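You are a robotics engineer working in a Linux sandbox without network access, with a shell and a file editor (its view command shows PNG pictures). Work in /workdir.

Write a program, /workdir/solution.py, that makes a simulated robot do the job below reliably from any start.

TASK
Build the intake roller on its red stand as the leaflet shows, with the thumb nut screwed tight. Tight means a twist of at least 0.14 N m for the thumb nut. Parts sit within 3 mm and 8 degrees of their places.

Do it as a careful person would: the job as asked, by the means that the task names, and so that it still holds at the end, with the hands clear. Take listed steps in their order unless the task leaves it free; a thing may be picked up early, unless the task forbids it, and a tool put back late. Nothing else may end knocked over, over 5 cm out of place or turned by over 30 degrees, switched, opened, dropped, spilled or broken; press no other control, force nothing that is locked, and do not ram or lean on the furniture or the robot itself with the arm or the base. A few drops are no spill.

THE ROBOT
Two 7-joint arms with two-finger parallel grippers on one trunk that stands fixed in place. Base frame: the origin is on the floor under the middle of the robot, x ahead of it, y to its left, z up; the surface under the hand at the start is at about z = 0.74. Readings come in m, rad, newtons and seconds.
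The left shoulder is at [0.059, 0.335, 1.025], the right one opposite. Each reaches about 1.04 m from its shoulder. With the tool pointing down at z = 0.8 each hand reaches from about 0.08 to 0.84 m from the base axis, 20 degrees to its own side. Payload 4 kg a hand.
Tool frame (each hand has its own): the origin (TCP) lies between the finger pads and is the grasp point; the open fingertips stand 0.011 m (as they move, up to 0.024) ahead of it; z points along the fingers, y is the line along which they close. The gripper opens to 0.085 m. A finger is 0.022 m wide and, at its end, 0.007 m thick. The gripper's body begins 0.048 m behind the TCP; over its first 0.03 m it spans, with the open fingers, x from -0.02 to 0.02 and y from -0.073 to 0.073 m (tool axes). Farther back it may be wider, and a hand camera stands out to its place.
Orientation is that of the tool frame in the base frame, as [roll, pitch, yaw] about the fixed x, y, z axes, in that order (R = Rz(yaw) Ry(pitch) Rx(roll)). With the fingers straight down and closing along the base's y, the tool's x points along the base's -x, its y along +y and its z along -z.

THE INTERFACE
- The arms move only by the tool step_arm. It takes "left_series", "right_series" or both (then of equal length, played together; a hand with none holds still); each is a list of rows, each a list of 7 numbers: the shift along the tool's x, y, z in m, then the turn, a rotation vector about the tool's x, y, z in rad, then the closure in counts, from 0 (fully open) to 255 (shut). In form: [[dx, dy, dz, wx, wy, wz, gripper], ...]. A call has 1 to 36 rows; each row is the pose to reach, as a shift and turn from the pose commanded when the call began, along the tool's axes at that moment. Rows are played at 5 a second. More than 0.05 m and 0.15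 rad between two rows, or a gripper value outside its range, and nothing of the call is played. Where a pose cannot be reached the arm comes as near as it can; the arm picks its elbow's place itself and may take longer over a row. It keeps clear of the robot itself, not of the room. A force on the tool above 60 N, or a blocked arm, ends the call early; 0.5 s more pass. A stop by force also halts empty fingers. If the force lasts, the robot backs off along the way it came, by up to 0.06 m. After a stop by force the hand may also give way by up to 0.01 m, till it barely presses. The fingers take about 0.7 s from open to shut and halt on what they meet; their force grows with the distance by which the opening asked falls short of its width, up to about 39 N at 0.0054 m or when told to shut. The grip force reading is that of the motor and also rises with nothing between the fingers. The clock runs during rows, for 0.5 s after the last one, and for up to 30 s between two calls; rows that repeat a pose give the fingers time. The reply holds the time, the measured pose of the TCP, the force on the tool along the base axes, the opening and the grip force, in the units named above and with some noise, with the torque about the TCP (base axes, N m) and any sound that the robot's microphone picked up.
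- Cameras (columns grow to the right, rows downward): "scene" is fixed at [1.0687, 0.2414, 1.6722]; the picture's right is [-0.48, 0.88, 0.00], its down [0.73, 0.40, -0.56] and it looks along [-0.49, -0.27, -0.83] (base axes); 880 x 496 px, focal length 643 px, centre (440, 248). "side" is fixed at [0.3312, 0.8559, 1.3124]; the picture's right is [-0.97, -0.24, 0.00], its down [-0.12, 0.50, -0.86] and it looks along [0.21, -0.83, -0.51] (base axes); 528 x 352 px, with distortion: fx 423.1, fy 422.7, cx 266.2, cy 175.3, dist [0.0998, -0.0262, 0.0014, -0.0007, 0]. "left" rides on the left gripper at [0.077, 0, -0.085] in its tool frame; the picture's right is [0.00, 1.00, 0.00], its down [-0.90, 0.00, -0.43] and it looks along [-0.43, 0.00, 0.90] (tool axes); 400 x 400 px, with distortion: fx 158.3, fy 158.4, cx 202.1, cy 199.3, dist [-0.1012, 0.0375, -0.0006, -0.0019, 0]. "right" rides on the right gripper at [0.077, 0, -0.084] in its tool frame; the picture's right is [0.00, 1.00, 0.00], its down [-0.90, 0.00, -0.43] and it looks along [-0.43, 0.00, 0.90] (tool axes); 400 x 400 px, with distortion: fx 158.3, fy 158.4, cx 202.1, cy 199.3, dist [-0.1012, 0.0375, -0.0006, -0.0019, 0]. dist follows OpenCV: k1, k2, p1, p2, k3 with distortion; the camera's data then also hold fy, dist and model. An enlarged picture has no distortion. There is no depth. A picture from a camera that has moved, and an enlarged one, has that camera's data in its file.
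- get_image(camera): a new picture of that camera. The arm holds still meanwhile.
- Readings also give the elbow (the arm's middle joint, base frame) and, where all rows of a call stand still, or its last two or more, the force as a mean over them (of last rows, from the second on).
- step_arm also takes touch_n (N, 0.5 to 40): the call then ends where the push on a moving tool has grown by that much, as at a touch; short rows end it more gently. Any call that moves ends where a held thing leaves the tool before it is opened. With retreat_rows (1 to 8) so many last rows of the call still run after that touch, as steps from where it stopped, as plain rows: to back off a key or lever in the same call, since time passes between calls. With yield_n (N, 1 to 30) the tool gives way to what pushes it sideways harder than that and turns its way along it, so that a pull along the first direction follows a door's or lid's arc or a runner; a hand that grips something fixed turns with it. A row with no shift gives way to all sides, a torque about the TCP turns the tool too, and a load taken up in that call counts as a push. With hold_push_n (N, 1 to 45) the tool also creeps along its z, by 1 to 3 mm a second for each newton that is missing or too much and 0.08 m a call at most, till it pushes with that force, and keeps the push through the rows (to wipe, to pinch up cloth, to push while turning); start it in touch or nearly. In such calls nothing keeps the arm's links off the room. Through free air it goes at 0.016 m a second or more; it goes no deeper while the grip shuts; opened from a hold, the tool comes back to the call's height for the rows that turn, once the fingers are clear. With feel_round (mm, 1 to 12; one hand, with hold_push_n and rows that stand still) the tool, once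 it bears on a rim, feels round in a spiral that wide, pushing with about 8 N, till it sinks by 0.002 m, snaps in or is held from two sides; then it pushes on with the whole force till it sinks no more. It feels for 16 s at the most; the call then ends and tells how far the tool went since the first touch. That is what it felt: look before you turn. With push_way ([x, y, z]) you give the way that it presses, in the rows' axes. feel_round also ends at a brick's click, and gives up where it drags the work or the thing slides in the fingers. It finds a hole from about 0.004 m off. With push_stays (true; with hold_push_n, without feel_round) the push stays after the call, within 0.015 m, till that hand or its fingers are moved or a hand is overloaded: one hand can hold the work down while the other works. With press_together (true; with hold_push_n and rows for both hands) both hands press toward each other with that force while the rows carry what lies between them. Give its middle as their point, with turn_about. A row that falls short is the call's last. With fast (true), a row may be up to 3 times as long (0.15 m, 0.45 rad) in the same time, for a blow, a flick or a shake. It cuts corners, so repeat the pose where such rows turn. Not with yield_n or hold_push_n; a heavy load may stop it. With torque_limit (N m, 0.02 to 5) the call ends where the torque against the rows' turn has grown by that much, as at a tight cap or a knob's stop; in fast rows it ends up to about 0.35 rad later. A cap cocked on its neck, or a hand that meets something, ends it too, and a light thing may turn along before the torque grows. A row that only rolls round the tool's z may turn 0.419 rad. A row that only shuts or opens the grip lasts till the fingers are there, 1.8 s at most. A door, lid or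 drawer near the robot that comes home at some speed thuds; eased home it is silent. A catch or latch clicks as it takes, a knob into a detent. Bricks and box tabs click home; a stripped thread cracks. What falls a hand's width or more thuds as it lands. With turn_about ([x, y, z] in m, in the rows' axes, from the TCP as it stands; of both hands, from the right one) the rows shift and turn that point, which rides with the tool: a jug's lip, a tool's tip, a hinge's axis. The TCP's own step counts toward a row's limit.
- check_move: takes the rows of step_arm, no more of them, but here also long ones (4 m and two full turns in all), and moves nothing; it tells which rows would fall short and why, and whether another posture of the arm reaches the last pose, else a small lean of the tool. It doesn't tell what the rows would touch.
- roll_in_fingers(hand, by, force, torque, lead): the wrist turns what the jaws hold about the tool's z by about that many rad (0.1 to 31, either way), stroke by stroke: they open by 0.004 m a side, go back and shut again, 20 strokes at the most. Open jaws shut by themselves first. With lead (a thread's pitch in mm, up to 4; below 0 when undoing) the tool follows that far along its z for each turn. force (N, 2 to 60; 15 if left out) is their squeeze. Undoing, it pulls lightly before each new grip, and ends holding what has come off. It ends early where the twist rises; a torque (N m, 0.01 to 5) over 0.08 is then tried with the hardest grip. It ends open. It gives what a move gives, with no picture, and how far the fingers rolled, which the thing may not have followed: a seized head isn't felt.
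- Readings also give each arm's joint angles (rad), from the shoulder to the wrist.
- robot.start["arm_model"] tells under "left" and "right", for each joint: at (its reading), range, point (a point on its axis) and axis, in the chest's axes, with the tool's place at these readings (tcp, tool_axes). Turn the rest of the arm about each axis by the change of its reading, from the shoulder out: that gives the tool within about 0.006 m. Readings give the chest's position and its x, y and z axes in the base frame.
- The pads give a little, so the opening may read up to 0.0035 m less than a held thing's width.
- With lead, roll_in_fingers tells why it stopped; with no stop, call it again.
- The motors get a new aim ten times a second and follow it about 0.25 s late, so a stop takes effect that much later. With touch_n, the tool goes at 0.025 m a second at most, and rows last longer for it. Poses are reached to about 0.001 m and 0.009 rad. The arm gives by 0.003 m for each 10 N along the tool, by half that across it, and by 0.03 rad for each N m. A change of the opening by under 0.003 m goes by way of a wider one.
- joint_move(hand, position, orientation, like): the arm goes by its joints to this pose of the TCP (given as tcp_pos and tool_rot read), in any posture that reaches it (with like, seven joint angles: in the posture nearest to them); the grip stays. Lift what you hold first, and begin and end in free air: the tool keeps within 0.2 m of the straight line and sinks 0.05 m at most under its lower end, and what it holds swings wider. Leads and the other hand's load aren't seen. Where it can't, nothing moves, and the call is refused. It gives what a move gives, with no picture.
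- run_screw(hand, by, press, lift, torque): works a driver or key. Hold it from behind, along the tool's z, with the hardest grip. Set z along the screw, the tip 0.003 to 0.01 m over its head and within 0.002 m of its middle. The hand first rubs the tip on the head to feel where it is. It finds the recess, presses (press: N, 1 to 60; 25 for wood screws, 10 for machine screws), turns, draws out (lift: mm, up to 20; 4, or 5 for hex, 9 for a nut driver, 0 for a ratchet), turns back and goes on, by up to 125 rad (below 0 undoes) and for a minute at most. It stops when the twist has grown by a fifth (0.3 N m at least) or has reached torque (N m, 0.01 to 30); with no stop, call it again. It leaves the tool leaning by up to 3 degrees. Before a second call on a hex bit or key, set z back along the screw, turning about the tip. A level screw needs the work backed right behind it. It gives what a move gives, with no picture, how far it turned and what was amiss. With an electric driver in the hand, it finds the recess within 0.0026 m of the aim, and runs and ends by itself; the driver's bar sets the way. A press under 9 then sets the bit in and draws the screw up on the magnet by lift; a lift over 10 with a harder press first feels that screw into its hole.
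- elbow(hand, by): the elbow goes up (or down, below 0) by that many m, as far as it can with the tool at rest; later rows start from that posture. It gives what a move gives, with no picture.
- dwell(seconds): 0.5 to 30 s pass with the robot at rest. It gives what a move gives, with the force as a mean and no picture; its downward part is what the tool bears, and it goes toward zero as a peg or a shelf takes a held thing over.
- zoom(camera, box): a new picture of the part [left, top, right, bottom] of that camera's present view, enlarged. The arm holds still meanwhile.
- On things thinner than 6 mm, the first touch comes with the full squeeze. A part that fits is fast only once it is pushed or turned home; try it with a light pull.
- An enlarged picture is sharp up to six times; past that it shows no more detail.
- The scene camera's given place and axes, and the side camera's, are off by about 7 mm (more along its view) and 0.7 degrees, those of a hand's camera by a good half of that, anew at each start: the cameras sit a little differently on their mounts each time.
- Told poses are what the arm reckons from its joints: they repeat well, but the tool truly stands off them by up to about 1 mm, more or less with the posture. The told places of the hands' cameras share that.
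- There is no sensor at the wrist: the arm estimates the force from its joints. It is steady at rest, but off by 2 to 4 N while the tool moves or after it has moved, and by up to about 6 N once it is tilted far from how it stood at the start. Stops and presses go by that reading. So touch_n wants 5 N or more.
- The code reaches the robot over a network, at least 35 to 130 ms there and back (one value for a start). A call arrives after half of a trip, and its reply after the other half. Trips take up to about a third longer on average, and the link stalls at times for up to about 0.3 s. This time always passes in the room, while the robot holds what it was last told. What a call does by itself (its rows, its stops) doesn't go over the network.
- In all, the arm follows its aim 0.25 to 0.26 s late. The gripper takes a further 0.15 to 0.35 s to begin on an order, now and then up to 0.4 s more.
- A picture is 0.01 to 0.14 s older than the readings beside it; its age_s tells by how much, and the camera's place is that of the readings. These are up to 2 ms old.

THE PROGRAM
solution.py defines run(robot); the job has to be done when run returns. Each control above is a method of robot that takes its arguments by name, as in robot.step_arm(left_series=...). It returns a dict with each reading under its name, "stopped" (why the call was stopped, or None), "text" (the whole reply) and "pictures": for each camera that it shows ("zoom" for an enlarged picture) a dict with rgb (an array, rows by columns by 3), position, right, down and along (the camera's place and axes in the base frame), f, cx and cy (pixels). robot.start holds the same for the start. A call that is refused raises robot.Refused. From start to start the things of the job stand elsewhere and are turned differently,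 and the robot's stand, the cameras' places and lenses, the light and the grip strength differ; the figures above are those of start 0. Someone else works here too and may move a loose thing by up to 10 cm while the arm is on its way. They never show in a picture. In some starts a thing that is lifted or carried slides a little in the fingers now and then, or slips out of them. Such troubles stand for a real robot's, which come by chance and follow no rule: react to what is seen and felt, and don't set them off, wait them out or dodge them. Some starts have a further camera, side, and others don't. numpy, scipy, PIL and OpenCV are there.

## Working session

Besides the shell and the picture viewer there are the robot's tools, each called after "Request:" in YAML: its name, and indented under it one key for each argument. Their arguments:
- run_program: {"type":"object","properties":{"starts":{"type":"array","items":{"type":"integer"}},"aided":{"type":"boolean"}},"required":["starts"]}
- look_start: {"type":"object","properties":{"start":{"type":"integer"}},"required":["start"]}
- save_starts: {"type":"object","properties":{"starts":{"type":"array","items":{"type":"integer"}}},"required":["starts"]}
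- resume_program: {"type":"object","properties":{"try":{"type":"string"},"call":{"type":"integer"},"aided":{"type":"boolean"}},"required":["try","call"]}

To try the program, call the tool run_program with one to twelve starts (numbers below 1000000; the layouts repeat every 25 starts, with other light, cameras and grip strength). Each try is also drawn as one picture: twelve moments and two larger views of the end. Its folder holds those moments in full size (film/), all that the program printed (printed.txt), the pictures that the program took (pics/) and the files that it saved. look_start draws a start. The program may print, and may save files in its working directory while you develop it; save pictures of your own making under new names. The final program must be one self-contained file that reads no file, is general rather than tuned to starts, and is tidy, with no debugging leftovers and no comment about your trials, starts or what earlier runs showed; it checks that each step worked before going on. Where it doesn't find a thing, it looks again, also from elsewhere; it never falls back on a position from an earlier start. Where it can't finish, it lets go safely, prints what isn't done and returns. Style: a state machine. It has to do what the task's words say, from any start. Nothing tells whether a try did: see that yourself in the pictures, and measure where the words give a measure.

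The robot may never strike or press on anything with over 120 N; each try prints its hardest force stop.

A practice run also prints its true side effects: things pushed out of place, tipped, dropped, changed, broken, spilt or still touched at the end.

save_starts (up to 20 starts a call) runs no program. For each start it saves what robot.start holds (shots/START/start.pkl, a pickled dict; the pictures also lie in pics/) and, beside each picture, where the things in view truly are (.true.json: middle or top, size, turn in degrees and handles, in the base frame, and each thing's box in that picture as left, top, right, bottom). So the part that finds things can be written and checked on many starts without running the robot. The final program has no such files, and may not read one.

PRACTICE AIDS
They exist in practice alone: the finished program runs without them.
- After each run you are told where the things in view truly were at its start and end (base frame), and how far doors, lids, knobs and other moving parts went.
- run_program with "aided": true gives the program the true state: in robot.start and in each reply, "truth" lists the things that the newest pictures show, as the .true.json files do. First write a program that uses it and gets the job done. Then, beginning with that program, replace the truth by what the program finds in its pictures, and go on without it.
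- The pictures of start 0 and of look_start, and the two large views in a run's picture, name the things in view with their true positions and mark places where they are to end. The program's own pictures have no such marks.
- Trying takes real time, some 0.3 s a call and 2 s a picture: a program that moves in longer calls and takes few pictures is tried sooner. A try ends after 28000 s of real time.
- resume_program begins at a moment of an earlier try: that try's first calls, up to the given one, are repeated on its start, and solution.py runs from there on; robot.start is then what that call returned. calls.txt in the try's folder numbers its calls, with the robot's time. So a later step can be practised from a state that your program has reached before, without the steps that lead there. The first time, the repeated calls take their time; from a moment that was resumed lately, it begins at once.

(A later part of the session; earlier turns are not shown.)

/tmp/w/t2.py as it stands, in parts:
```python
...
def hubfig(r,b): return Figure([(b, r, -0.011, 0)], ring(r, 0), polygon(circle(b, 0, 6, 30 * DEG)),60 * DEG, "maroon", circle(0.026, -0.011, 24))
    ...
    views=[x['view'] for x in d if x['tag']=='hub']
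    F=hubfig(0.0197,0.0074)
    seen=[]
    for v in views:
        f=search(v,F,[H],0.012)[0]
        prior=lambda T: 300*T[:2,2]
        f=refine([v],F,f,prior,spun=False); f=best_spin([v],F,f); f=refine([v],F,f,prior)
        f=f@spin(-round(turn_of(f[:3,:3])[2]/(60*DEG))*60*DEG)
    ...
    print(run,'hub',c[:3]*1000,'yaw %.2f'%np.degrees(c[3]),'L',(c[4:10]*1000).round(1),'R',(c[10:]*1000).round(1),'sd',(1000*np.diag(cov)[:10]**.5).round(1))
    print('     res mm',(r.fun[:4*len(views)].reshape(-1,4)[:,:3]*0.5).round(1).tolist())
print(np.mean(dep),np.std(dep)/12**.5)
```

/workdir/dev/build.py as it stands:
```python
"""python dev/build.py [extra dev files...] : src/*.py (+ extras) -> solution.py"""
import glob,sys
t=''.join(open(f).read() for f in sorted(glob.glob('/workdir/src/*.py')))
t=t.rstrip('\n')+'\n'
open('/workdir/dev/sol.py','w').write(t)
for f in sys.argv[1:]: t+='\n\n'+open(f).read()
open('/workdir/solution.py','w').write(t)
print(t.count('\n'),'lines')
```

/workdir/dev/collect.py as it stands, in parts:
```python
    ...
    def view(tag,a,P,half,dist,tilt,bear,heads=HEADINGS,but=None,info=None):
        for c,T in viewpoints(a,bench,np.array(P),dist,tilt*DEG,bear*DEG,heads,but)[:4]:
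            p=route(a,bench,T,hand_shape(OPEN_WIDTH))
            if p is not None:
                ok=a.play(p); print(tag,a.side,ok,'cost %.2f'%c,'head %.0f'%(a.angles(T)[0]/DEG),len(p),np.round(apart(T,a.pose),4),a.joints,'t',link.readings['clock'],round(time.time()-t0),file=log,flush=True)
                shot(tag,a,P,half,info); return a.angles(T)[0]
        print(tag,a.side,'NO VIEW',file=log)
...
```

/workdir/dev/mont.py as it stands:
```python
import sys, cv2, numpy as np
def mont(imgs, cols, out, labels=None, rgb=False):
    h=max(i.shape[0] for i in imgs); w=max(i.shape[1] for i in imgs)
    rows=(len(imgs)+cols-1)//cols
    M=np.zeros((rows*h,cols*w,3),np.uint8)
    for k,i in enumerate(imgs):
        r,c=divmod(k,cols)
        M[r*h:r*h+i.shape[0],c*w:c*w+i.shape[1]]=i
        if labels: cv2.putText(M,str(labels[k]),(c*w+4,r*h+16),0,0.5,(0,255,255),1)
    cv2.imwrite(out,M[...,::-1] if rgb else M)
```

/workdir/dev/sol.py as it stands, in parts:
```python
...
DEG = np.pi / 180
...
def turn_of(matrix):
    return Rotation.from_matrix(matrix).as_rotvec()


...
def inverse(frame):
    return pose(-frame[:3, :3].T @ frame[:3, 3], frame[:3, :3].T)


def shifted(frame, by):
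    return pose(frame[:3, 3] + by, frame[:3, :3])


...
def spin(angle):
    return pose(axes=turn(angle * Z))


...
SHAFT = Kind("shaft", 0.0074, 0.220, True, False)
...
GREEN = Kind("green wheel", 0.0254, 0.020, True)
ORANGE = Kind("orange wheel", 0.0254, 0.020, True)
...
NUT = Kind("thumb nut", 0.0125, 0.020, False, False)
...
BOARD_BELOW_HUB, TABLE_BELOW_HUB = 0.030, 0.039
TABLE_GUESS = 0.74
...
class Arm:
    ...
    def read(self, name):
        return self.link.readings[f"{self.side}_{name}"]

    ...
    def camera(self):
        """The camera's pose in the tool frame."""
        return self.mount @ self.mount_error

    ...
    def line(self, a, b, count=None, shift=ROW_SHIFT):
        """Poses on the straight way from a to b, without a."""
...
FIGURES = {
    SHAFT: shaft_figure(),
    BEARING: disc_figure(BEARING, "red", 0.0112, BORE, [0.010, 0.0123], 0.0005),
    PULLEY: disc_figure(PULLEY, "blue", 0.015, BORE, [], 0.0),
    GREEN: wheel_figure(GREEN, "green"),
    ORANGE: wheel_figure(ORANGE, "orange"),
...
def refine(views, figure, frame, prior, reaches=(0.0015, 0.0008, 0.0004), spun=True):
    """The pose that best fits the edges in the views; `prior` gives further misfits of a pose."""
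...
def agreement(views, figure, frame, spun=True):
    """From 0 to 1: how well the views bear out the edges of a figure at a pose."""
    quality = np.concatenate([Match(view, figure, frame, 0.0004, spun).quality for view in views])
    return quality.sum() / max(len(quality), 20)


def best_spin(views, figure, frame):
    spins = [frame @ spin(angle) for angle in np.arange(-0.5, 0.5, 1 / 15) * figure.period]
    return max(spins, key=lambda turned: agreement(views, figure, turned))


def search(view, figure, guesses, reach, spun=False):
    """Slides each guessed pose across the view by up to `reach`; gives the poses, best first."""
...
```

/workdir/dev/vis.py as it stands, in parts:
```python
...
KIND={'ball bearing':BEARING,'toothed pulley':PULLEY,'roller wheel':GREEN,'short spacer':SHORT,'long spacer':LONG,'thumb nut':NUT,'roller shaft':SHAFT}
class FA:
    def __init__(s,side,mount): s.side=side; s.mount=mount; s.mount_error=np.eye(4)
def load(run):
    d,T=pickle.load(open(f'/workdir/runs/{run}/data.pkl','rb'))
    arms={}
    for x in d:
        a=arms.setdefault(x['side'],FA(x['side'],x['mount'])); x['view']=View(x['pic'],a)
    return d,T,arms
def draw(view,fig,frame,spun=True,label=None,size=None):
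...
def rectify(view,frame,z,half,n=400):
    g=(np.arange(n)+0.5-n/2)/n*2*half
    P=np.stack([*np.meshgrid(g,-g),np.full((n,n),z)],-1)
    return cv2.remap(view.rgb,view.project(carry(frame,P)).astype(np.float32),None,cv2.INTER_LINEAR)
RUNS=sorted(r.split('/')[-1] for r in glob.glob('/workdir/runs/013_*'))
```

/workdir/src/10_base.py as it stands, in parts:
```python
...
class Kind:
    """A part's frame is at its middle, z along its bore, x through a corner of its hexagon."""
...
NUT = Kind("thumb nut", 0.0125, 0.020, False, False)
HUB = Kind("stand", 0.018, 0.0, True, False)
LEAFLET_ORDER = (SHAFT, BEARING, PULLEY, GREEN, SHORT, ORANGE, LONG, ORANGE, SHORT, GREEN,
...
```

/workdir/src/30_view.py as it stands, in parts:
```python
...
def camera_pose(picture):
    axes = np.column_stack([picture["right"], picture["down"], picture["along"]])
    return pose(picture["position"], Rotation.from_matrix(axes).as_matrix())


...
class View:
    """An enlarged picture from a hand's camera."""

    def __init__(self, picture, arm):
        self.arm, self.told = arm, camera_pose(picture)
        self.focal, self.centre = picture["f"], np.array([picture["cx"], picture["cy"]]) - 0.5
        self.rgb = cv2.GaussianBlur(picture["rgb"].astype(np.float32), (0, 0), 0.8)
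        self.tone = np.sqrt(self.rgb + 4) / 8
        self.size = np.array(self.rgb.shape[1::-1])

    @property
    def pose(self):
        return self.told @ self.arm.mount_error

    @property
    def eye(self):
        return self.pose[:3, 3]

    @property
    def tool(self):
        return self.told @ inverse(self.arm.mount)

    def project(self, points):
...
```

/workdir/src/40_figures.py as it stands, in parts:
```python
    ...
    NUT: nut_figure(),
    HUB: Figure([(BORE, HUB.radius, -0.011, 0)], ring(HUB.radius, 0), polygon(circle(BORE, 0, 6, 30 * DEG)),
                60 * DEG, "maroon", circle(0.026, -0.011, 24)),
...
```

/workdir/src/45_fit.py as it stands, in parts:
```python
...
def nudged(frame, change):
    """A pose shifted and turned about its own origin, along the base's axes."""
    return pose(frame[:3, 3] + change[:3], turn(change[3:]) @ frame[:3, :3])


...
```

```bash
cd /workdir && cat > /tmp/w/t3.py <<'E'
import sys; sys.path.insert(0,'/workdir/dev')
from vis import *
for run in RUNS[:2]:
  d,T,arms=load(run)
  print(arms['left'].mount[:3,3],arms['right'].mount[:3,3])
  for x in d[:20]:
    v=x['view']; D=inverse(x['tool'])@v.tool; G=inverse(x['goal'])@v.tool
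    print(x['tag'],x['side'],'vs reading',(D[:3,3]*1000).round(2),np.degrees(turn_of(D[:3,:3])).round(2),'vs goal',(G[:3,3]*1000).round(2),np.degrees(turn_of(G[:3,:3])).round(2))
E
python /tmp/w/t3.py | head -42
```

```text
[ 0.0756 -0.0002 -0.0841] [ 0.0776  0.0009 -0.0842]
survey left vs reading [2.56 0.33 0.41] [-0.05  0.14 -0.  ] vs goal [2.26 0.32 0.42] [-0.11 -0.06 -0.11]
survey right vs reading [-1.26 -1.95  0.06] [-0.12  0.19 -0.17] vs goal [-1.8  -1.27  0.26] [-0.1   0.22  0.17]
survey left vs reading [ 2.33  0.71 -0.06] [-0.03  0.12 -0.02] vs goal [2.24 0.11 0.4 ] [-0.12 -0.07 -0.02]
survey right vs reading [-1.23 -1.99  0.31] [-0.21  0.23 -0.01] vs goal [-0.93 -1.3  -0.14] [-0.12  0.15 -0.01]
survey left vs reading [1.72 0.57 0.53] [-0.05  0.1  -0.05] vs goal [1.73 0.46 0.98] [ 0.09 -0.11 -0.15]
survey right vs reading [-1.34 -1.89 -0.06] [-0.18  0.18 -0.03] vs goal [-1.93 -1.8  -0.46] [-0.22  0.19 -0.13]
survey left vs reading [2.11 0.46 0.39] [-0.06  0.09 -0.03] vs goal [1.77 0.86 0.87] [ 0.08 -0.12 -0.14]
survey right vs reading [-1.31 -1.74 -0.17] [-0.26  0.16  0.06] vs goal [-1.13 -0.45  0.3 ] [-0.25  0.18 -0.14]
hub left vs reading [ 1.12 -0.98 -0.23] [0.03 0.06 0.04] vs goal [ 1.15 -0.94 -0.57] [-0.02  0.09  0.1 ]
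hub left vs reading [ 1.8  -0.11  0.65] [-0.    0.18 -0.09] vs goal [ 1.23 -0.15  0.17] [-0.05  0.16 -0.2 ]
hub left vs reading [ 1.72  1.12 -0.03] [-0.06  0.04 -0.11] vs goal [1.33 1.   0.43] [-0.    0.04 -0.  ]
hub left vs reading [2.77 0.32 0.37] [-0.15  0.21 -0.14] vs goal [2.3  0.93 0.53] [-0.24  0.09 -0.09]
part left vs reading [ 0.92 -1.13  0.02] [-0.03  0.03 -0.02] vs goal [ 0.71 -0.24  0.36] [-0.04  0.06 -0.09]
shaft left vs reading [ 1.57 -0.68  0.38] [ 0.08  0.22 -0.02] vs goal [ 1.73 -0.41  0.95] [-0.17  0.09  0.08]
shaft_end left vs reading [ 1.67 -0.73 -0.08] [ 0.13  0.28 -0.  ] vs goal [ 1.84 -0.46  0.49] [-0.12  0.15  0.1 ]
shaft_end left vs reading [ 1.41 -0.67  0.03] [ 0.13  0.3  -0.01] vs goal [ 1.58 -0.4   0.6 ] [-0.13  0.17  0.09]
part left vs reading [ 1.34 -1.04 -0.  ] [0.06 0.09 0.  ] vs goal [ 1.13 -0.34 -0.16] [-0.03  0.17 -0.16]
part left vs reading [ 0.68 -1.11 -0.11] [-0.13  0.05  0.04] vs goal [ 0.77 -0.45 -0.38] [-0.07  0.26 -0.15]
part left vs reading [ 0.85 -0.65 -0.4 ] [0.09 0.06 0.07] vs goal [ 0.67 -0.69  0.33] [-0.21  0.26 -0.15]
part left vs reading [ 1.03 -0.8   0.16] [0.01 0.15 0.01] vs goal [ 2.84 -0.8   0.73] [ 0.08  0.06 -0.06]
[ 0.0757 -0.0003 -0.0839] [ 0.0777  0.0008 -0.0842]
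survey left vs reading [ 2.39  0.24 -0.01] [0.13 0.26 0.09] vs goal [2.08 0.14 0.79] [ 0.28  0.35 -0.19]
survey right vs reading [-1.65 -1.74 -0.  ] [ 0.12  0.13 -0.11] vs goal [-1.37 -2.02 -0.37] [0.27 0.22 0.17]
survey left vs reading [2.15 0.36 0.31] [0.05 0.22 0.03] vs goal [2.81 1.06 0.4 ] [ 0.17  0.31 -0.09]
survey right vs reading [-1.86 -2.39 -0.45] [ 0.08  0.13 -0.04] vs goal [-1.39 -2.87 -0.27] [0.32 0.22 0.08]
survey left vs reading [2.13 0.36 0.42] [0.02 0.12 0.09] vs goal [ 2.43 -0.23  0.07] [ 0.17  0.25 -0.01]
survey right vs reading [-1.61 -1.94 -0.54] [ 0.12  0.09 -0.04] vs goal [-1.87 -2.22 -0.93] [0.03 0.11 0.06]
survey left vs reading [2.25 0.14 0.39] [0.13 0.16 0.01] vs goal [ 3.07 -0.95  0.32] [0.22 0.29 0.01]
survey right vs reading [-1.37 -1.83 -0.3 ] [0.04 0.1  0.06] vs goal [-0.61 -1.3  -0.49] [0.01 0.12 0.06]
hub left vs reading [ 1.17 -0.94 -0.07] [0.08 0.05 0.07] vs goal [ 0.83 -2.28 -0.17] [-0.16 -0.15 -0.11]
hub left vs reading [1.19 0.2  0.55] [0.12 0.16 0.11] vs goal [ 2.77 -0.62  1.37] [0.1  0.25 0.06]
hub left vs reading [2.26 1.07 0.04] [0.03 0.17 0.05] vs goal [2.3  1.56 0.63] [-0.05  0.39 -0.27]
hub left vs reading [2.13 0.7  0.2 ] [ 0.05  0.19 -0.  ] vs goal [2.46 0.71 0.65] [-0.04  0.19  0.1 ]
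part left vs reading [ 0.98 -0.82  0.46] [-0.03  0.12  0.02] vs goal [ 0.66 -1.8   0.02] [0.02 0.21 0.13]
shaft left vs reading [ 1.43 -0.94  0.15] [0.04 0.07 0.09] vs goal [ 1.17 -2.15 -0.51] [0.17 0.28 0.25]
shaft_end left vs reading [ 1.36 -0.84  0.22] [0.04 0.07 0.09] vs goal [ 1.1  -2.05 -0.44] [0.17 0.28 0.25]
shaft_end left vs reading [ 1.44 -0.8   0.26] [0.03 0.07 0.1 ] vs goal [ 1.19 -2.01 -0.4 ] [0.16 0.28 0.25]
part left vs reading [ 0.89 -0.24  0.3 ] [0.02 0.1  0.05] vs goal [ 1.1  -1.02  0.59] [ 0.06  0.01 -0.04]
part left vs reading [ 1.2  -0.9   0.07] [0.16 0.04 0.12] vs goal [ 1.6  -0.92  0.8 ] [-0.15 -0.04  0.11]
part left vs reading [2.19 0.13 0.13] [0.01 0.14 0.05] vs goal [ 2.24 -0.35 -0.03] [-0.08  0.54  0.05]
part left vs reading [ 1.2  -0.71  0.13] [0.02 0.06 0.05] vs goal [ 1.08 -1.29 -0.56] [0.16 0.15 0.39]
```

```bash
cd /workdir && python - <<'E'
t=open('/tmp/w/t2.py').read()
t=t.replace("    F=hubfig(0.0197,0.0074)\n","""    F=hubfig(0.0197,0.0074)
    for x in d:
        v=x['view']
        if sys.argv[1]=='tool': v.told=x['tool']@x['mount']
        if sys.argv[1]=='hyb': v.told=pose(x['tool'][:3,3],v.tool[:3,:3])@x['mount']
""")
t=t.replace("    print('     res mm'","    print('     rms',np.sqrt(np.mean((r.fun[:4*len(views)].reshape(-1,4)[:,:3]*0.5)**2,0)).round(2))\n    if 0: print('     res mm'")
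open('/tmp/w/t2.py','w').write(t)
E
for m in told tool hyb; do echo $m; python /tmp/w/t2.py $m | cut -c1-135; done
```

```text
told
013_start12 hub [0.4363 0.1424 0.6019] yaw -0.03 L [ 2.7  0.  -2.4 -2.9  3.6 -0.3] R [-5.3  3.  -0.8 -0.1 -4.6 -4.3] sd [0.2 0.2 0.5 3.
     rms [0.75 0.53 0.14]
013_start14 hub [-0.1868  0.5146 -0.0922] yaw 0.01 L [-1.   2.   2.8 -4.7 -3.5 -7.2] R [ 2.   0.2 -1.2  1.1  1.1  3.9] sd [0.2 0.2 0.5 
     rms [0.64 0.32 0.38]
013_start15 hub [1.0488 0.5815 1.4909] yaw -0.25 L [-4.1 -0.  -0.5 -2.6 -3.9  0.3] R [-0.5 -0.5  0.   1.  -0.5  0.7] sd [0.2 0.2 0.5 3.
     rms [0.59 0.52 0.27]
013_start16 hub [ 0.6501 -0.3919  0.3433] yaw -0.01 L [-0.8  0.4 -4.3  0.4  3.9  5.5] R [-2.9  1.2  5.3 -2.  -1.9 -1.8] sd [0.2 0.2 0.5
     rms [0.62 0.43 0.27]
013_start2 hub [ 0.2623 -0.7348  1.0496] yaw 0.14 L [-0.1  0.6 -0.5 -0.8 -2.8  0.4] R [-3.3  0.8 -4.1 -0.7 -1.3  0.1] sd [0.3 0.3 0.8 3
     rms [0.57 0.52 0.05]
013_start8 hub [-1.1786  0.0158 -1.6018] yaw 2.31 L [  4.4  -0.4   7.   -0.8  -1.6 -49.1] R [-15.5   3.7  -3.8   3.1  74.5  31.7] sd [0
     rms [0.97 0.58 1.54]
0.9977483541612494 0.00568855463577091
tool
013_start12 hub [-0.006  -0.0722  0.6005] yaw -0.03 L [ 3.1 -1.1 -3.   0.4  3.2  0.4] R [-6.1  3.4 -0.  -2.3 -5.3 -1.8] sd [0.2 0.2 0.5
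     rms [0.22 0.18 0.24]
013_start14 hub [-0.2251  0.1528 -0.2912] yaw -0.07 L [-1.1  0.8  2.4 -1.4 -0.2 -4.4] R [ 0.8  0.8 -0.4 -1.3  0.6  3.9] sd [0.2 0.2 0.5
     rms [0.26 0.16 0.24]
013_start15 hub [0.3249 0.1759 0.4637] yaw -0.20 L [-2.9 -0.2  0.9 -2.  -2.7  0.1] R [-2.4 -0.7  1.3  0.9 -0.9  0.8] sd [0.2 0.2 0.5 3.
     rms [0.31 0.27 0.34]
013_start16 hub [ 0.1083  0.0079 -0.1133] yaw 0.13 L [ 0.3  1.4 -3.7 -0.6  6.3  3.4] R [-3.8 -0.3  5.7  0.5 -0.8 -2.5] sd [0.2 0.2 0.5 
     rms [0.12 0.14 0.22]
013_start2 hub [ 0.0464 -0.4269  0.9142] yaw 0.14 L [ 0.5  0.5 -0.3  0.1  0.5  1.4] R [-3.9 -0.1 -3.6 -0.3 -2.4 -1.2] sd [0.3 0.3 0.8 3
     rms [0.24 0.19 0.1 ]
013_start8 hub [ 1.2001 -0.0353  0.8692] yaw -8.63 L [  4.5  -1.1   4.5   1.   13.9 124.9] R [  36.1    1.9   -1.7    1.7 -243.   -82.8
     rms [0.63 1.04 1.46]
0.9973464780596468 0.005366457303410097
hyb
013_start12 hub [ 0.0443 -0.1307  0.4215] yaw -0.10 L [ 2.9 -1.  -2.9  0.3  3.8  0.7] R [-6.1  3.6  0.1 -2.5 -5.7 -1.9] sd [0.2 0.2 0.5
     rms [0.24 0.21 0.17]
013_start14 hub [-0.2195  0.2035 -0.3968] yaw -0.08 L [-0.7  0.9  2.5 -1.5 -2.7 -5.6] R [ 1.1  0.9 -0.3 -1.4 -0.6  6.1] sd [0.2 0.2 0.5
     rms [0.25 0.18 0.25]
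013_start15 hub [0.3496 0.1857 0.4027] yaw -0.26 L [-2.9 -0.3  1.  -1.9 -2.4  0.1] R [-2.8 -0.6  1.3  0.8  2.1  1.2] sd [0.2 0.2 0.5 3.
     rms [0.29 0.28 0.35]
013_start16 hub [ 0.0969 -0.0562 -0.1623] yaw 0.11 L [ 0.6  1.4 -3.6 -0.8  4.2  3.4] R [-4.  -0.3  5.7  0.6 -0.2 -2.9] sd [0.2 0.2 0.5 
     rms [0.14 0.14 0.19]
013_start2 hub [ 0.0301 -0.4256  0.9419] yaw 0.17 L [ 0.5  0.5 -0.4  0.1  0.1  0.2] R [-4.  -0.1 -3.6 -0.3 -2.  -0.3] sd [0.3 0.3 0.8 3
     rms [0.23 0.2  0.1 ]
013_start8 hub [ 0.8122 -0.1327  0.4952] yaw -6.49 L [ 4.4 -1.   4.8  0.6  9.5 90.5] R [  26.2    3.1   -3.5    2.6 -180.2  -59.5] sd [
     rms [0.47 0.82 1.47]
0.9972937359774336 0.005365469319329302
```

```bash
cd /workdir && python - <<'E'
p='src/30_view.py'
t=open(p).read()
t=t.replace('''        self.arm, self.told = arm, camera_pose(picture)
''','''        self.arm, self.tool = arm, arm.pose
''')
t=t.replace('''        return self.told @ self.arm.mount_error
''','''        return self.tool @ self.arm.camera
''')
t=t.replace('''    @property
    def tool(self):
        return self.told @ inverse(self.arm.mount)

''','')
open(p,'w').write(t)
p='src/10_base.py'
t=open(p).read()
t=t.replace('Kind("stand", 0.018,','Kind("stand", 0.01975,')
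open(p,'w').write(t)
p='dev/vis.py'
t=open(p).read()
t=t.replace("s.mount_error=np.eye(4)\n","s.mount_error=np.eye(4)\n    @property\n    def camera(s): return s.mount@s.mount_error\n")
t=t.replace("x['view']=View(x['pic'],a)","a.pose=x['tool']; x['view']=View(x['pic'],a)")
open(p,'w').write(t)
E
python dev/build.py; cat > /tmp/w/t1.py <<'E'
import sys; sys.path.insert(0,'/workdir/dev')
from vis import *
ims=[]
for run in ['013_start8']:
    d,T,arms=load(run)
    st=[t for t in T if t['name']=='roller stand'][0]['centre']
    H=pose((st[0],st[1],0.779))
    for x in d:
        if x['tag']!='hub': continue
        v=x['view']; F=FIGURES[HUB]
        f=search(v,F,[H],0.012)[0]
        prior=lambda T: 300*T[:2,2]
        f=refine([v],F,f,prior,spun=False); f=best_spin([v],F,f); f=refine([v],F,f,prior)
        print(run,x['side'],(f[:3,3]-H[:3,3])*1000,np.degrees(turn_of(f[:3,:3])).round(2),'ag %.2f'%agreement([v],F,f))
        ims.append(draw(v,F,f,size=300))
mont(ims[:12],4,'/workdir/dev/m1.png',rgb=True)
E
python /tmp/w/t1.py
```

```text
775 lines
013_start8 left [3.8455 3.3855 3.6778] [ 0.   -0.06 -0.49] ag 0.94
013_start8 left [-1.1647  4.7583  3.9376] [ 0.08 -0.04 -0.46] ag 0.93
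013_start8 left [-3.795   1.5651  5.0354] [ 0.02  0.01 -0.93] ag 0.84
013_start8 left [0.0608 4.6448 5.0506] [ 0.05  0.11 -0.47] ag 0.92
013_start8 right [ 2.5034  5.7313 -1.8765] [  0.13   0.03 -29.02] ag 0.58
013_start8 right [ 5.364   0.0607 -0.9145] [  0.06  -0.08 -27.41] ag 0.54
013_start8 right [-0.8811 -3.6905 -9.3915] [-0.01  0.01  0.36] ag 0.88
```

View /workdir/dev/m1.png

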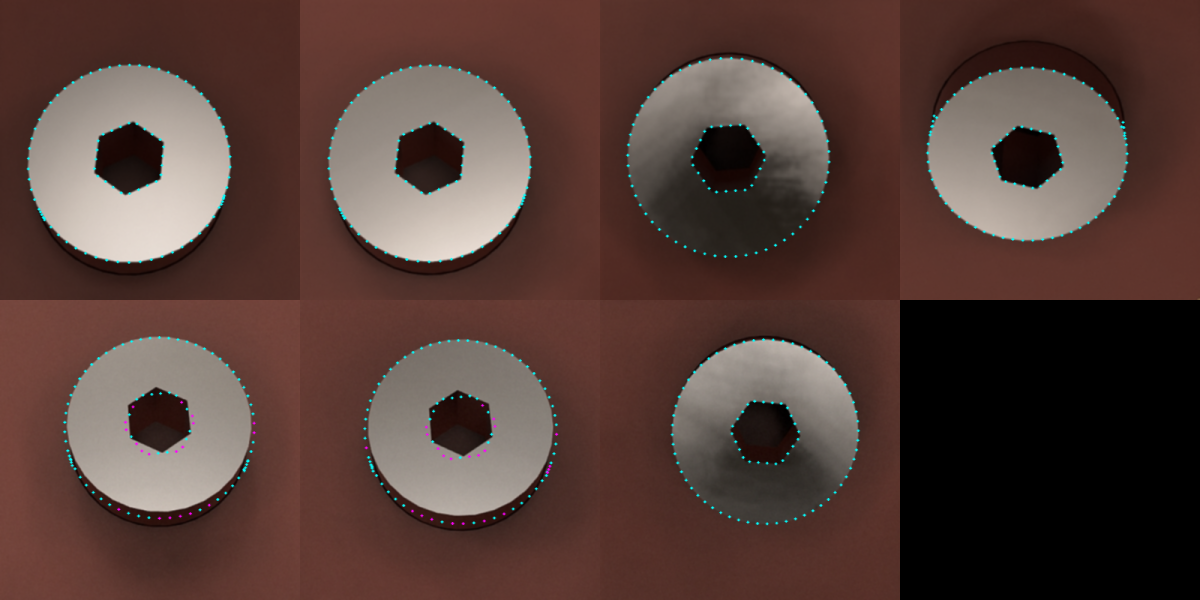

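```bash
cd /workdir && cat >> src/45_fit.py <<'E'
def locate(view, kind, guesses, reach, prior, tries=4):
    """The best fit of a kind of thing near the guessed poses, and how well it agrees."""
    figure, fits = FIGURES[kind], []
    spun = kind in (SHAFT, NUT)
    for frame in search(view, figure, guesses, reach, spun)[:tries]:
        frame = refine([view], figure, frame, prior, (0.0015, 0.0008), spun)
        if len(figure.spun_edges):
            frame = best_spin([view], figure, frame)
        frame = refine([view], figure, frame, prior, (0.0008, 0.0004))
        fits.append((agreement([view], figure, frame), frame))
    return max(fits, key=lambda fit: fit[0])


def upright(frame):
    return 300 * frame[:2, 2]


def sight_hub(view, guess):
    """The hub's pose as one view has it, or None."""
    guesses = [shifted(guess, rise * Z) for rise in np.arange(-4, 5) * 0.0035]
    score, frame = locate(view, HUB, guesses, 0.02, upright)
    return frame @ spin(-round(turn_of(frame[:3, :3])[2] / (60 * DEG)) * 60 * DEG) if score > 0.65 else None


def calibrate(sightings, hub):
    """Sets each camera's mount error so that all (view, hub pose) sightings agree; gives the hub."""
    arms = list({view.arm: None for view, _ in sightings})
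    in_camera = [inverse(view.pose) @ seen for view, seen in sightings]

    def placed(change):
        return nudged(hub, np.r_[change[:3], 0, 0, change[3]])

    def misfit(change):
        errors = change[4:].reshape(-1, 6)
        for arm, error in zip(arms, errors):
            arm.mount_error = nudged(np.eye(4), error)
        gaps = [inverse(placed(change)) @ view.pose @ seen for (view, _), seen in zip(sightings, in_camera)]
        return np.concatenate([*(np.r_[gap[:3, 3] / 0.0003, gap[1, 0] / 0.004] for gap in gaps),
                               (errors / np.repeat([0.003, 0.005], 3)).ravel(),
                               [(placed(change)[2, 3] - TABLE_BELOW_HUB - TABLE_GUESS) / 0.0005]])

    change = least_squares(misfit, np.zeros(4 + 6 * len(arms)), x_scale=1e-3, loss="soft_l1").x
    misfit(change)
    return placed(change)


E
sed -i 's|HUB: Figure(\[(BORE, HUB.radius, -0.011, 0)\], ring(HUB.radius, 0), polygon|HUB: Figure([(BORE, HUB.radius, -0.011, 0)], ring(HUB.radius, 0), polygon|' src/40_figures.py
python dev/build.py && cat >> dev/vis.py <<'E'
def loadcal(run,verbose=False):
    d,T,arms=load(run)
    st=[t for t in T if t['name']=='roller stand'][0]['centre']
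    H=pose((st[0],st[1],0.779))
    S=[(x['view'],sight_hub(x['view'],H)) for x in d if x['tag']=='hub']
    n=len(S); S=[s for s in S if s[1] is not None]
    hub=calibrate(S,H)
    if verbose: print(run,len(S),n,(hub-H)[:3,3]*1000,np.degrees(hub[1,0]).round(2),[(np.r_[a.mount_error[:3,3],turn_of(a.mount_error[:3,:3])]*1000).round(1) for a in arms.values()])
    for x in d:
        if x['tag']=='part':
            k=KIND[x['info']['name']]
            if k is GREEN:
                c=x['view'].rgb[100:300,100:300].reshape(-1,3); 
                k=GREEN if (c[:,1]>1.3*c[:,0]).mean()>0.1 else ORANGE
            x['kind']=k
    return d,T,arms,hub
E
cat > /tmp/w/t4.py <<'E'
import sys; sys.path.insert(0,'/workdir/dev')
from vis import *
acc={}
for run in RUNS:
    d,T,arms,hub=loadcal(run,True)
    for x in d:
        if x['tag']!='part' or x['info']['tilt']>1: continue
        k=x['kind']; v=x['view']; c=np.array(x['info']['centre']); c[2]=(0.749 if c[2]-k.height/2>0.745 else 0.74)+k.height/2
        prior=lambda T:np.r_[3000*T[:2,2],30000*(T[2,3]-c[2])]
        gs=[pose(c)@spin(a*DEG) for a in ((0,10,20) if k is NUT else (0,))]
        sc,f=locate(v,k,gs,0.012,prior)
        yaw=np.degrees(np.arctan2(f[1,0],f[0,0])); per=FIGURES[k].period/DEG
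        print('  ',k.name,'%.2f'%sc,((f[:3,3]-c)*1000).round(1),'yaw err %.1f'%((yaw-x['info']['yaw']+per/2)%per-per/2))
        if sc>0.4: acc.setdefault(k,[]).append(rectify(v,f,k.height/2,k.radius*1.15,500))
ims=[np.clip(np.mean(a,0),0,255).astype(np.uint8) for a in acc.values()]
for k,im in zip(acc,ims):
    for mm in range(-30,31):
        u=int(round(249.5+mm*0.001/(k.radius*1.15)*250))
        if 0<=u<500: cv2.line(im,(u,250),(u,256+6*(mm%5==0)),(0,255,255),1); cv2.line(im,(250,u),(256+6*(mm%5==0),u),(0,255,255),1)
mont(ims,4,'/workdir/dev/m1.png',[k.name for k in acc],rgb=True)
E
python /tmp/w/t4.py
```

```text
821 lines
013_start12 8 8 [ 0.005  -0.1132  0.3698] -0.08 [array([ 2.7, -1. , -3.3,  1.2,  5.7, -1.2]), array([-5.5,  3.5, -0.3, -2.1, -8.4, -1.4])]
   ball bearing 0.59 [-0.4 -0.1 -0. ] yaw err -14.0
   ball bearing 0.73 [-0.1  0.3 -0. ] yaw err -1.4
   green wheel 0.58 [-0.1 -0.1 -0. ] yaw err 4.3
   long spacer 0.80 [ 0.4  0.3 -0. ] yaw err -9.1
   orange wheel 0.55 [ 0.3 -0.4 -0. ] yaw err -4.4
   short spacer 0.79 [-0.  -0.5  0. ] yaw err -8.0
   thumb nut 0.69 [-0.3  0.   0. ] yaw err 1.4
   toothed pulley 0.81 [-0.2 -0.1 -0. ] yaw err -0.9
   green wheel 0.51 [-0.1  0.5 -0. ] yaw err -3.9
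   orange wheel 0.51 [-0.4  0.6 -0. ] yaw err 3.3
013_start14 8 8 [-0.2754  0.1165 -0.2662] -0.14 [array([-1.3,  0.5,  2. , -2.9,  1.1, -3.1]), array([ 0. ,  0.5, -0.9, -2.2,  5.2,  3.9])]
   green wheel 0.45 [-1.2  0.5 -0. ] yaw err -3.3
   short spacer 0.79 [-0.3  0.9 -0. ] yaw err -20.0
   orange wheel 0.15 [ 0.2  0.6 -0. ] yaw err 2.5
   ball bearing 0.69 [-0.3 -0.4 -0. ] yaw err -0.2
   short spacer 0.78 [-0.2 -0.4 -0. ] yaw err 1.5
   ball bearing 0.68 [-0.4 -0.5 -0. ] yaw err 0.7
   thumb nut 0.65 [ 0.3 -0.4 -0. ] yaw err -0.1
   green wheel 0.50 [-0.   0.5 -0. ] yaw err -4.9
   orange wheel 0.49 [-0.3 -0.1 -0. ] yaw err -3.9
   toothed pulley 0.83 [-0.3 -0.  -0. ] yaw err -0.4
013_start15 8 8 [0.2969 0.1616 0.2432] -0.3 [array([-3. , -0.4,  0.7, -2.9, -1.7,  3. ]), array([-3.3, -0.7,  0.9,  1.1,  4.4,  0.4])]
   ball bearing 0.68 [ 0.   0.3 -0. ] yaw err 0.5
   green wheel 0.54 [ 0.   0.1 -0. ] yaw err 4.6
   orange wheel 0.54 [-0.6 -6.8 -0. ] yaw err 3.2
   short spacer 0.83 [-0.2  0.1  0. ] yaw err -16.0
   orange wheel 0.67 [ 0.5  0.9 -0. ] yaw err 4.1
   ball bearing 0.76 [ 0.8  0.6 -0. ] yaw err 0.3
   green wheel 0.67 [ 1.   1.1 -0. ] yaw err -4.8
   toothed pulley 0.81 [0.8 0.3 0. ] yaw err -0.3
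013_start16 8 8 [ 0.0727  0.045  -0.2057] 0.11 [array([ 0.4,  1.5, -4.2,  0. ,  6. ,  2.8]), array([-3.9, -0.3,  5.3,  0.7, -0.4, -3.8])]
   orange wheel 0.50 [-0.1 -0.  -0. ] yaw err -3.4
   thumb nut 0.61 [-0.3 -0.4 -0. ] yaw err -0.3
   toothed pulley 0.86 [-0.3 -0.4 -0. ] yaw err 0.1
   short spacer 0.78 [-0.6 -0.4  0. ] yaw err -3.0
013_start2 6 6 [-0.0835 -0.5717  0.4572] 0.09 [array([ 1. ,  0.8, -0.4,  1.4, -1.6,  1.5]), array([-3.9,  0.2, -3.7, -0.3, -1.5, -0.7])]
   short spacer 0.82 [ 0.  -0.2  0. ] yaw err 10.9
   orange wheel 0.59 [ 0.6 -0.6 -0. ] yaw err -3.0
   green wheel 0.58 [ 0.8 -0.6 -0. ] yaw err -4.0
   green wheel 0.60 [ 0.1 -0.6 -0. ] yaw err 3.9
   short spacer 0.77 [ 1.1 -0.   0. ] yaw err 20.0
   thumb nut 0.59 [ 0.4 -0.5 -0. ] yaw err 0.6
   toothed pulley 0.83 [ 0.3 -0.6  0. ] yaw err 0.4
013_start8 7 7 [-0.2328  0.0526  0.3492] -0.2 [array([ 3.8, -1.2,  4.6, -1.2,  0.5, -8.3]), array([-2. ,  3.6, -9.5, -1.1, -2.1,  4.9])]
   long spacer 0.80 [-0.5  0.8 -0. ] yaw err -15.7
   green wheel 0.49 [ 0.2  0.1 -0. ] yaw err -3.7
   short spacer 0.83 [ 0.1  0.9 -0. ] yaw err -29.1
   orange wheel 0.49 [-0.2  0.3 -0. ] yaw err -3.3
   ball bearing 0.64 [-0.3  0.5 -0. ] yaw err -0.1
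   orange wheel 0.62 [-0.1  1.1 -0. ] yaw err -3.7
   short spacer 0.80 [-0.2  0.2  0. ] yaw err 14.0
   thumb nut 0.69 [ 0.1  0.2 -0. ] yaw err 0.4
   toothed pulley 0.83 [-0.3  0.6  0. ] yaw err -0.6
```

View /workdir/dev/m1.png

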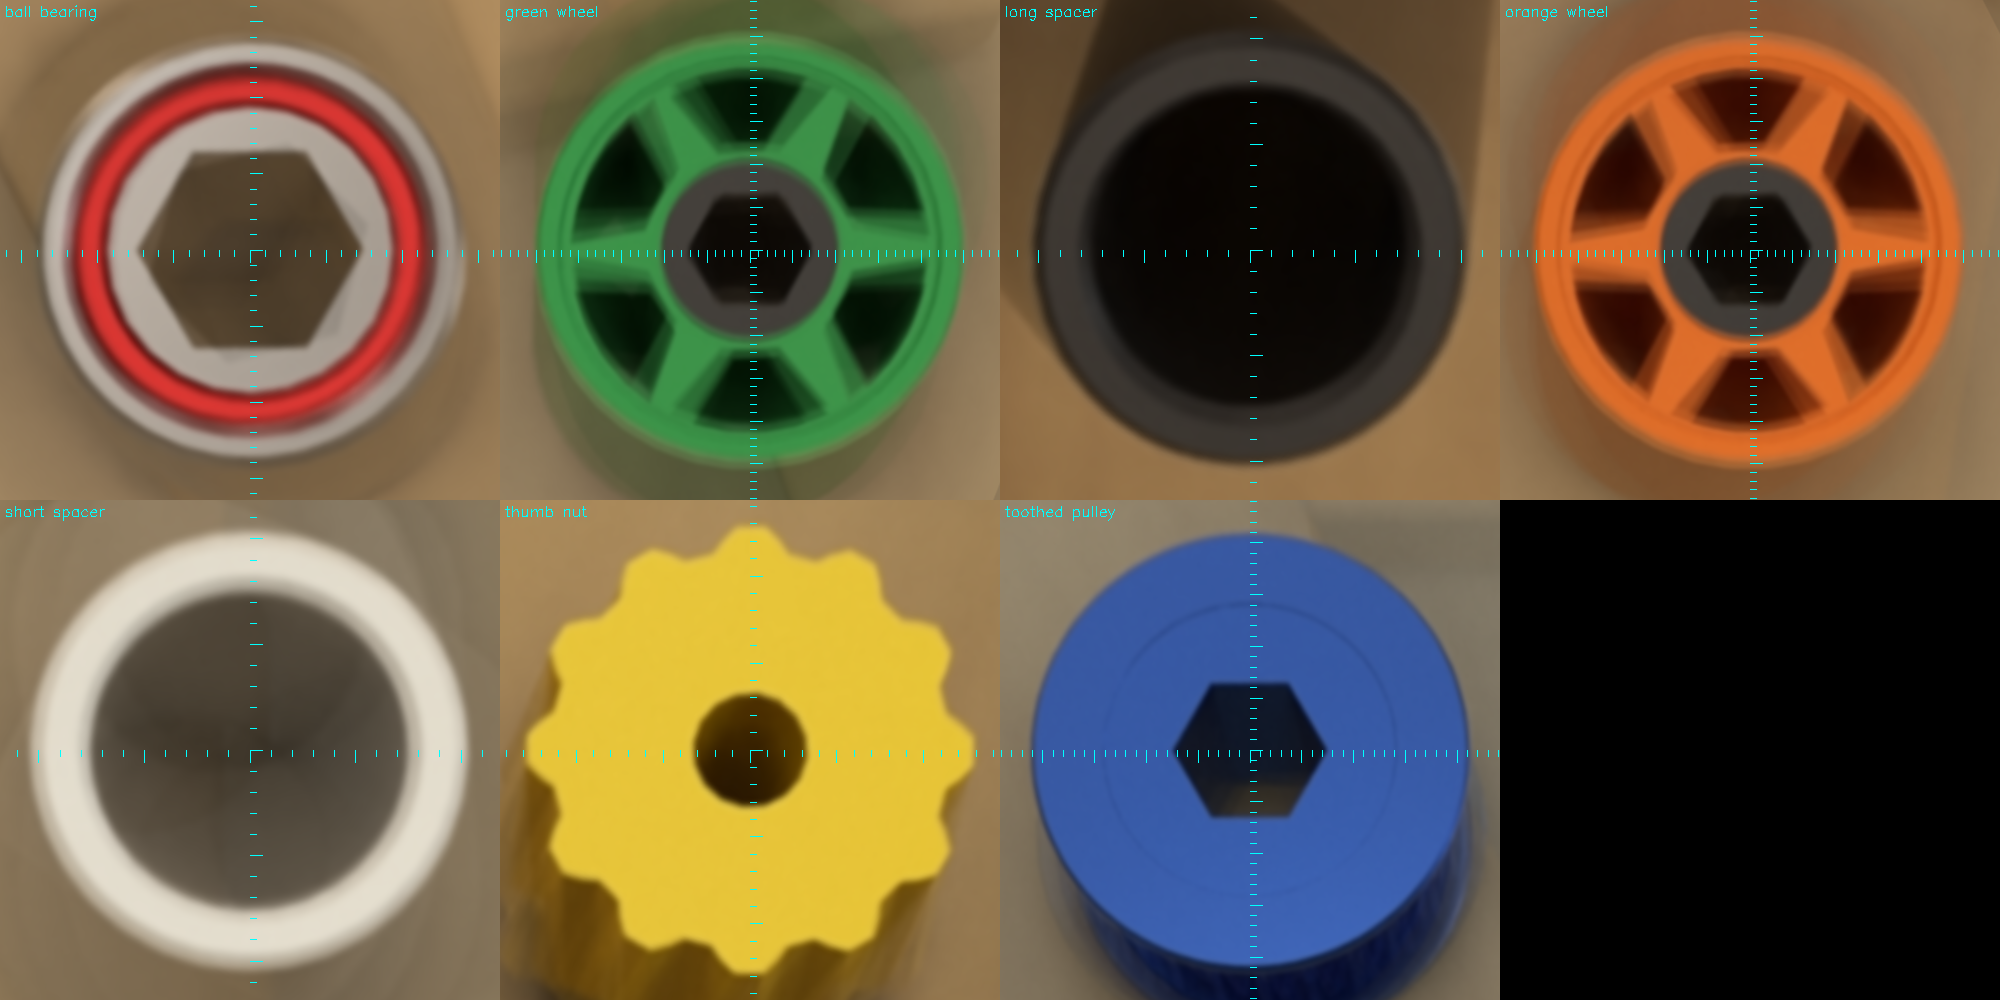

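```bash
cd /workdir && cat > /tmp/w/t5.py <<'E'
import sys; sys.path.insert(0,'/workdir/dev')
from vis import *
acc=[]
for run in RUNS:
    d,T,arms,hub=loadcal(run)
    for x in d:
        if x['tag']!='part' or x['info']['tilt']>1 or x['kind'] not in (GREEN,ORANGE): continue
        k=x['kind']; v=x['view']; c=np.array(x['info']['centre']); c[2]=(0.749 if c[2]-k.height/2>0.745 else 0.74)+k.height/2
        prior=lambda T:np.r_[3000*T[:2,2],30000*(T[2,3]-c[2])]
        sc,f=locate(v,k,[pose(c)],0.012,prior)
        if sc<0.4 or np.linalg.norm(f[:3,3]-c)>0.003: continue
        f=pose(f[:3,3])@spin(x['info']['yaw']*DEG)
        for j in range(6): acc.append(rectify(v,f@spin(j*60*DEG),0.01,0.028,840).max(-1))
im=np.mean(acc,0); im=np.clip(im*255/im.max(),0,255).astype(np.uint8); im=np.dstack([im]*3)
for mm in range(-28,28):
    u=int(round(419.5+mm*15))
    if mm%5==0: cv2.line(im,(u,0),(u,839),(0,255,255),1); cv2.line(im,(0,u),(839,u),(0,255,255),1)
mont([im],1,'/workdir/dev/m1.png',rgb=True)
g=np.mean(acc,0)
for xm in (13,14,16,18,20):
    col=g[:,int(420+xm*15)]; dd=np.abs(np.diff(col))[420-120:420+120]
    print(xm,(np.argmax(dd[:120])-119.5)/15,(np.argmax(dd[120:])+0.5)/15)
col=np.abs(np.diff(g[:420,420]))[::-1]
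from scipy.signal import find_peaks
print([(round((p+1)/15,2),round(float(col[p]),1)) for p in find_peaks(col,height=0.7)[0]])
E
python /tmp/w/t5.py
```

```text
13 -3.566666666666667 3.433333333333333
14 -3.5 3.433333333333333
16 -3.433333333333333 3.2333333333333334
18 -3.2333333333333334 3.033333333333333
20 -3.033333333333333 2.8333333333333335
[(np.float64(6.4), 4.1), (np.float64(10.4), 6.7), (np.float64(11.93), 6.3), (np.float64(12.13), 6.6), (np.float64(12.4), 6.5), (np.float64(21.07), 6.6), (np.float64(22.67), 1.5), (np.float64(24.73), 2.6), (np.float64(25.53), 2.3)]
```

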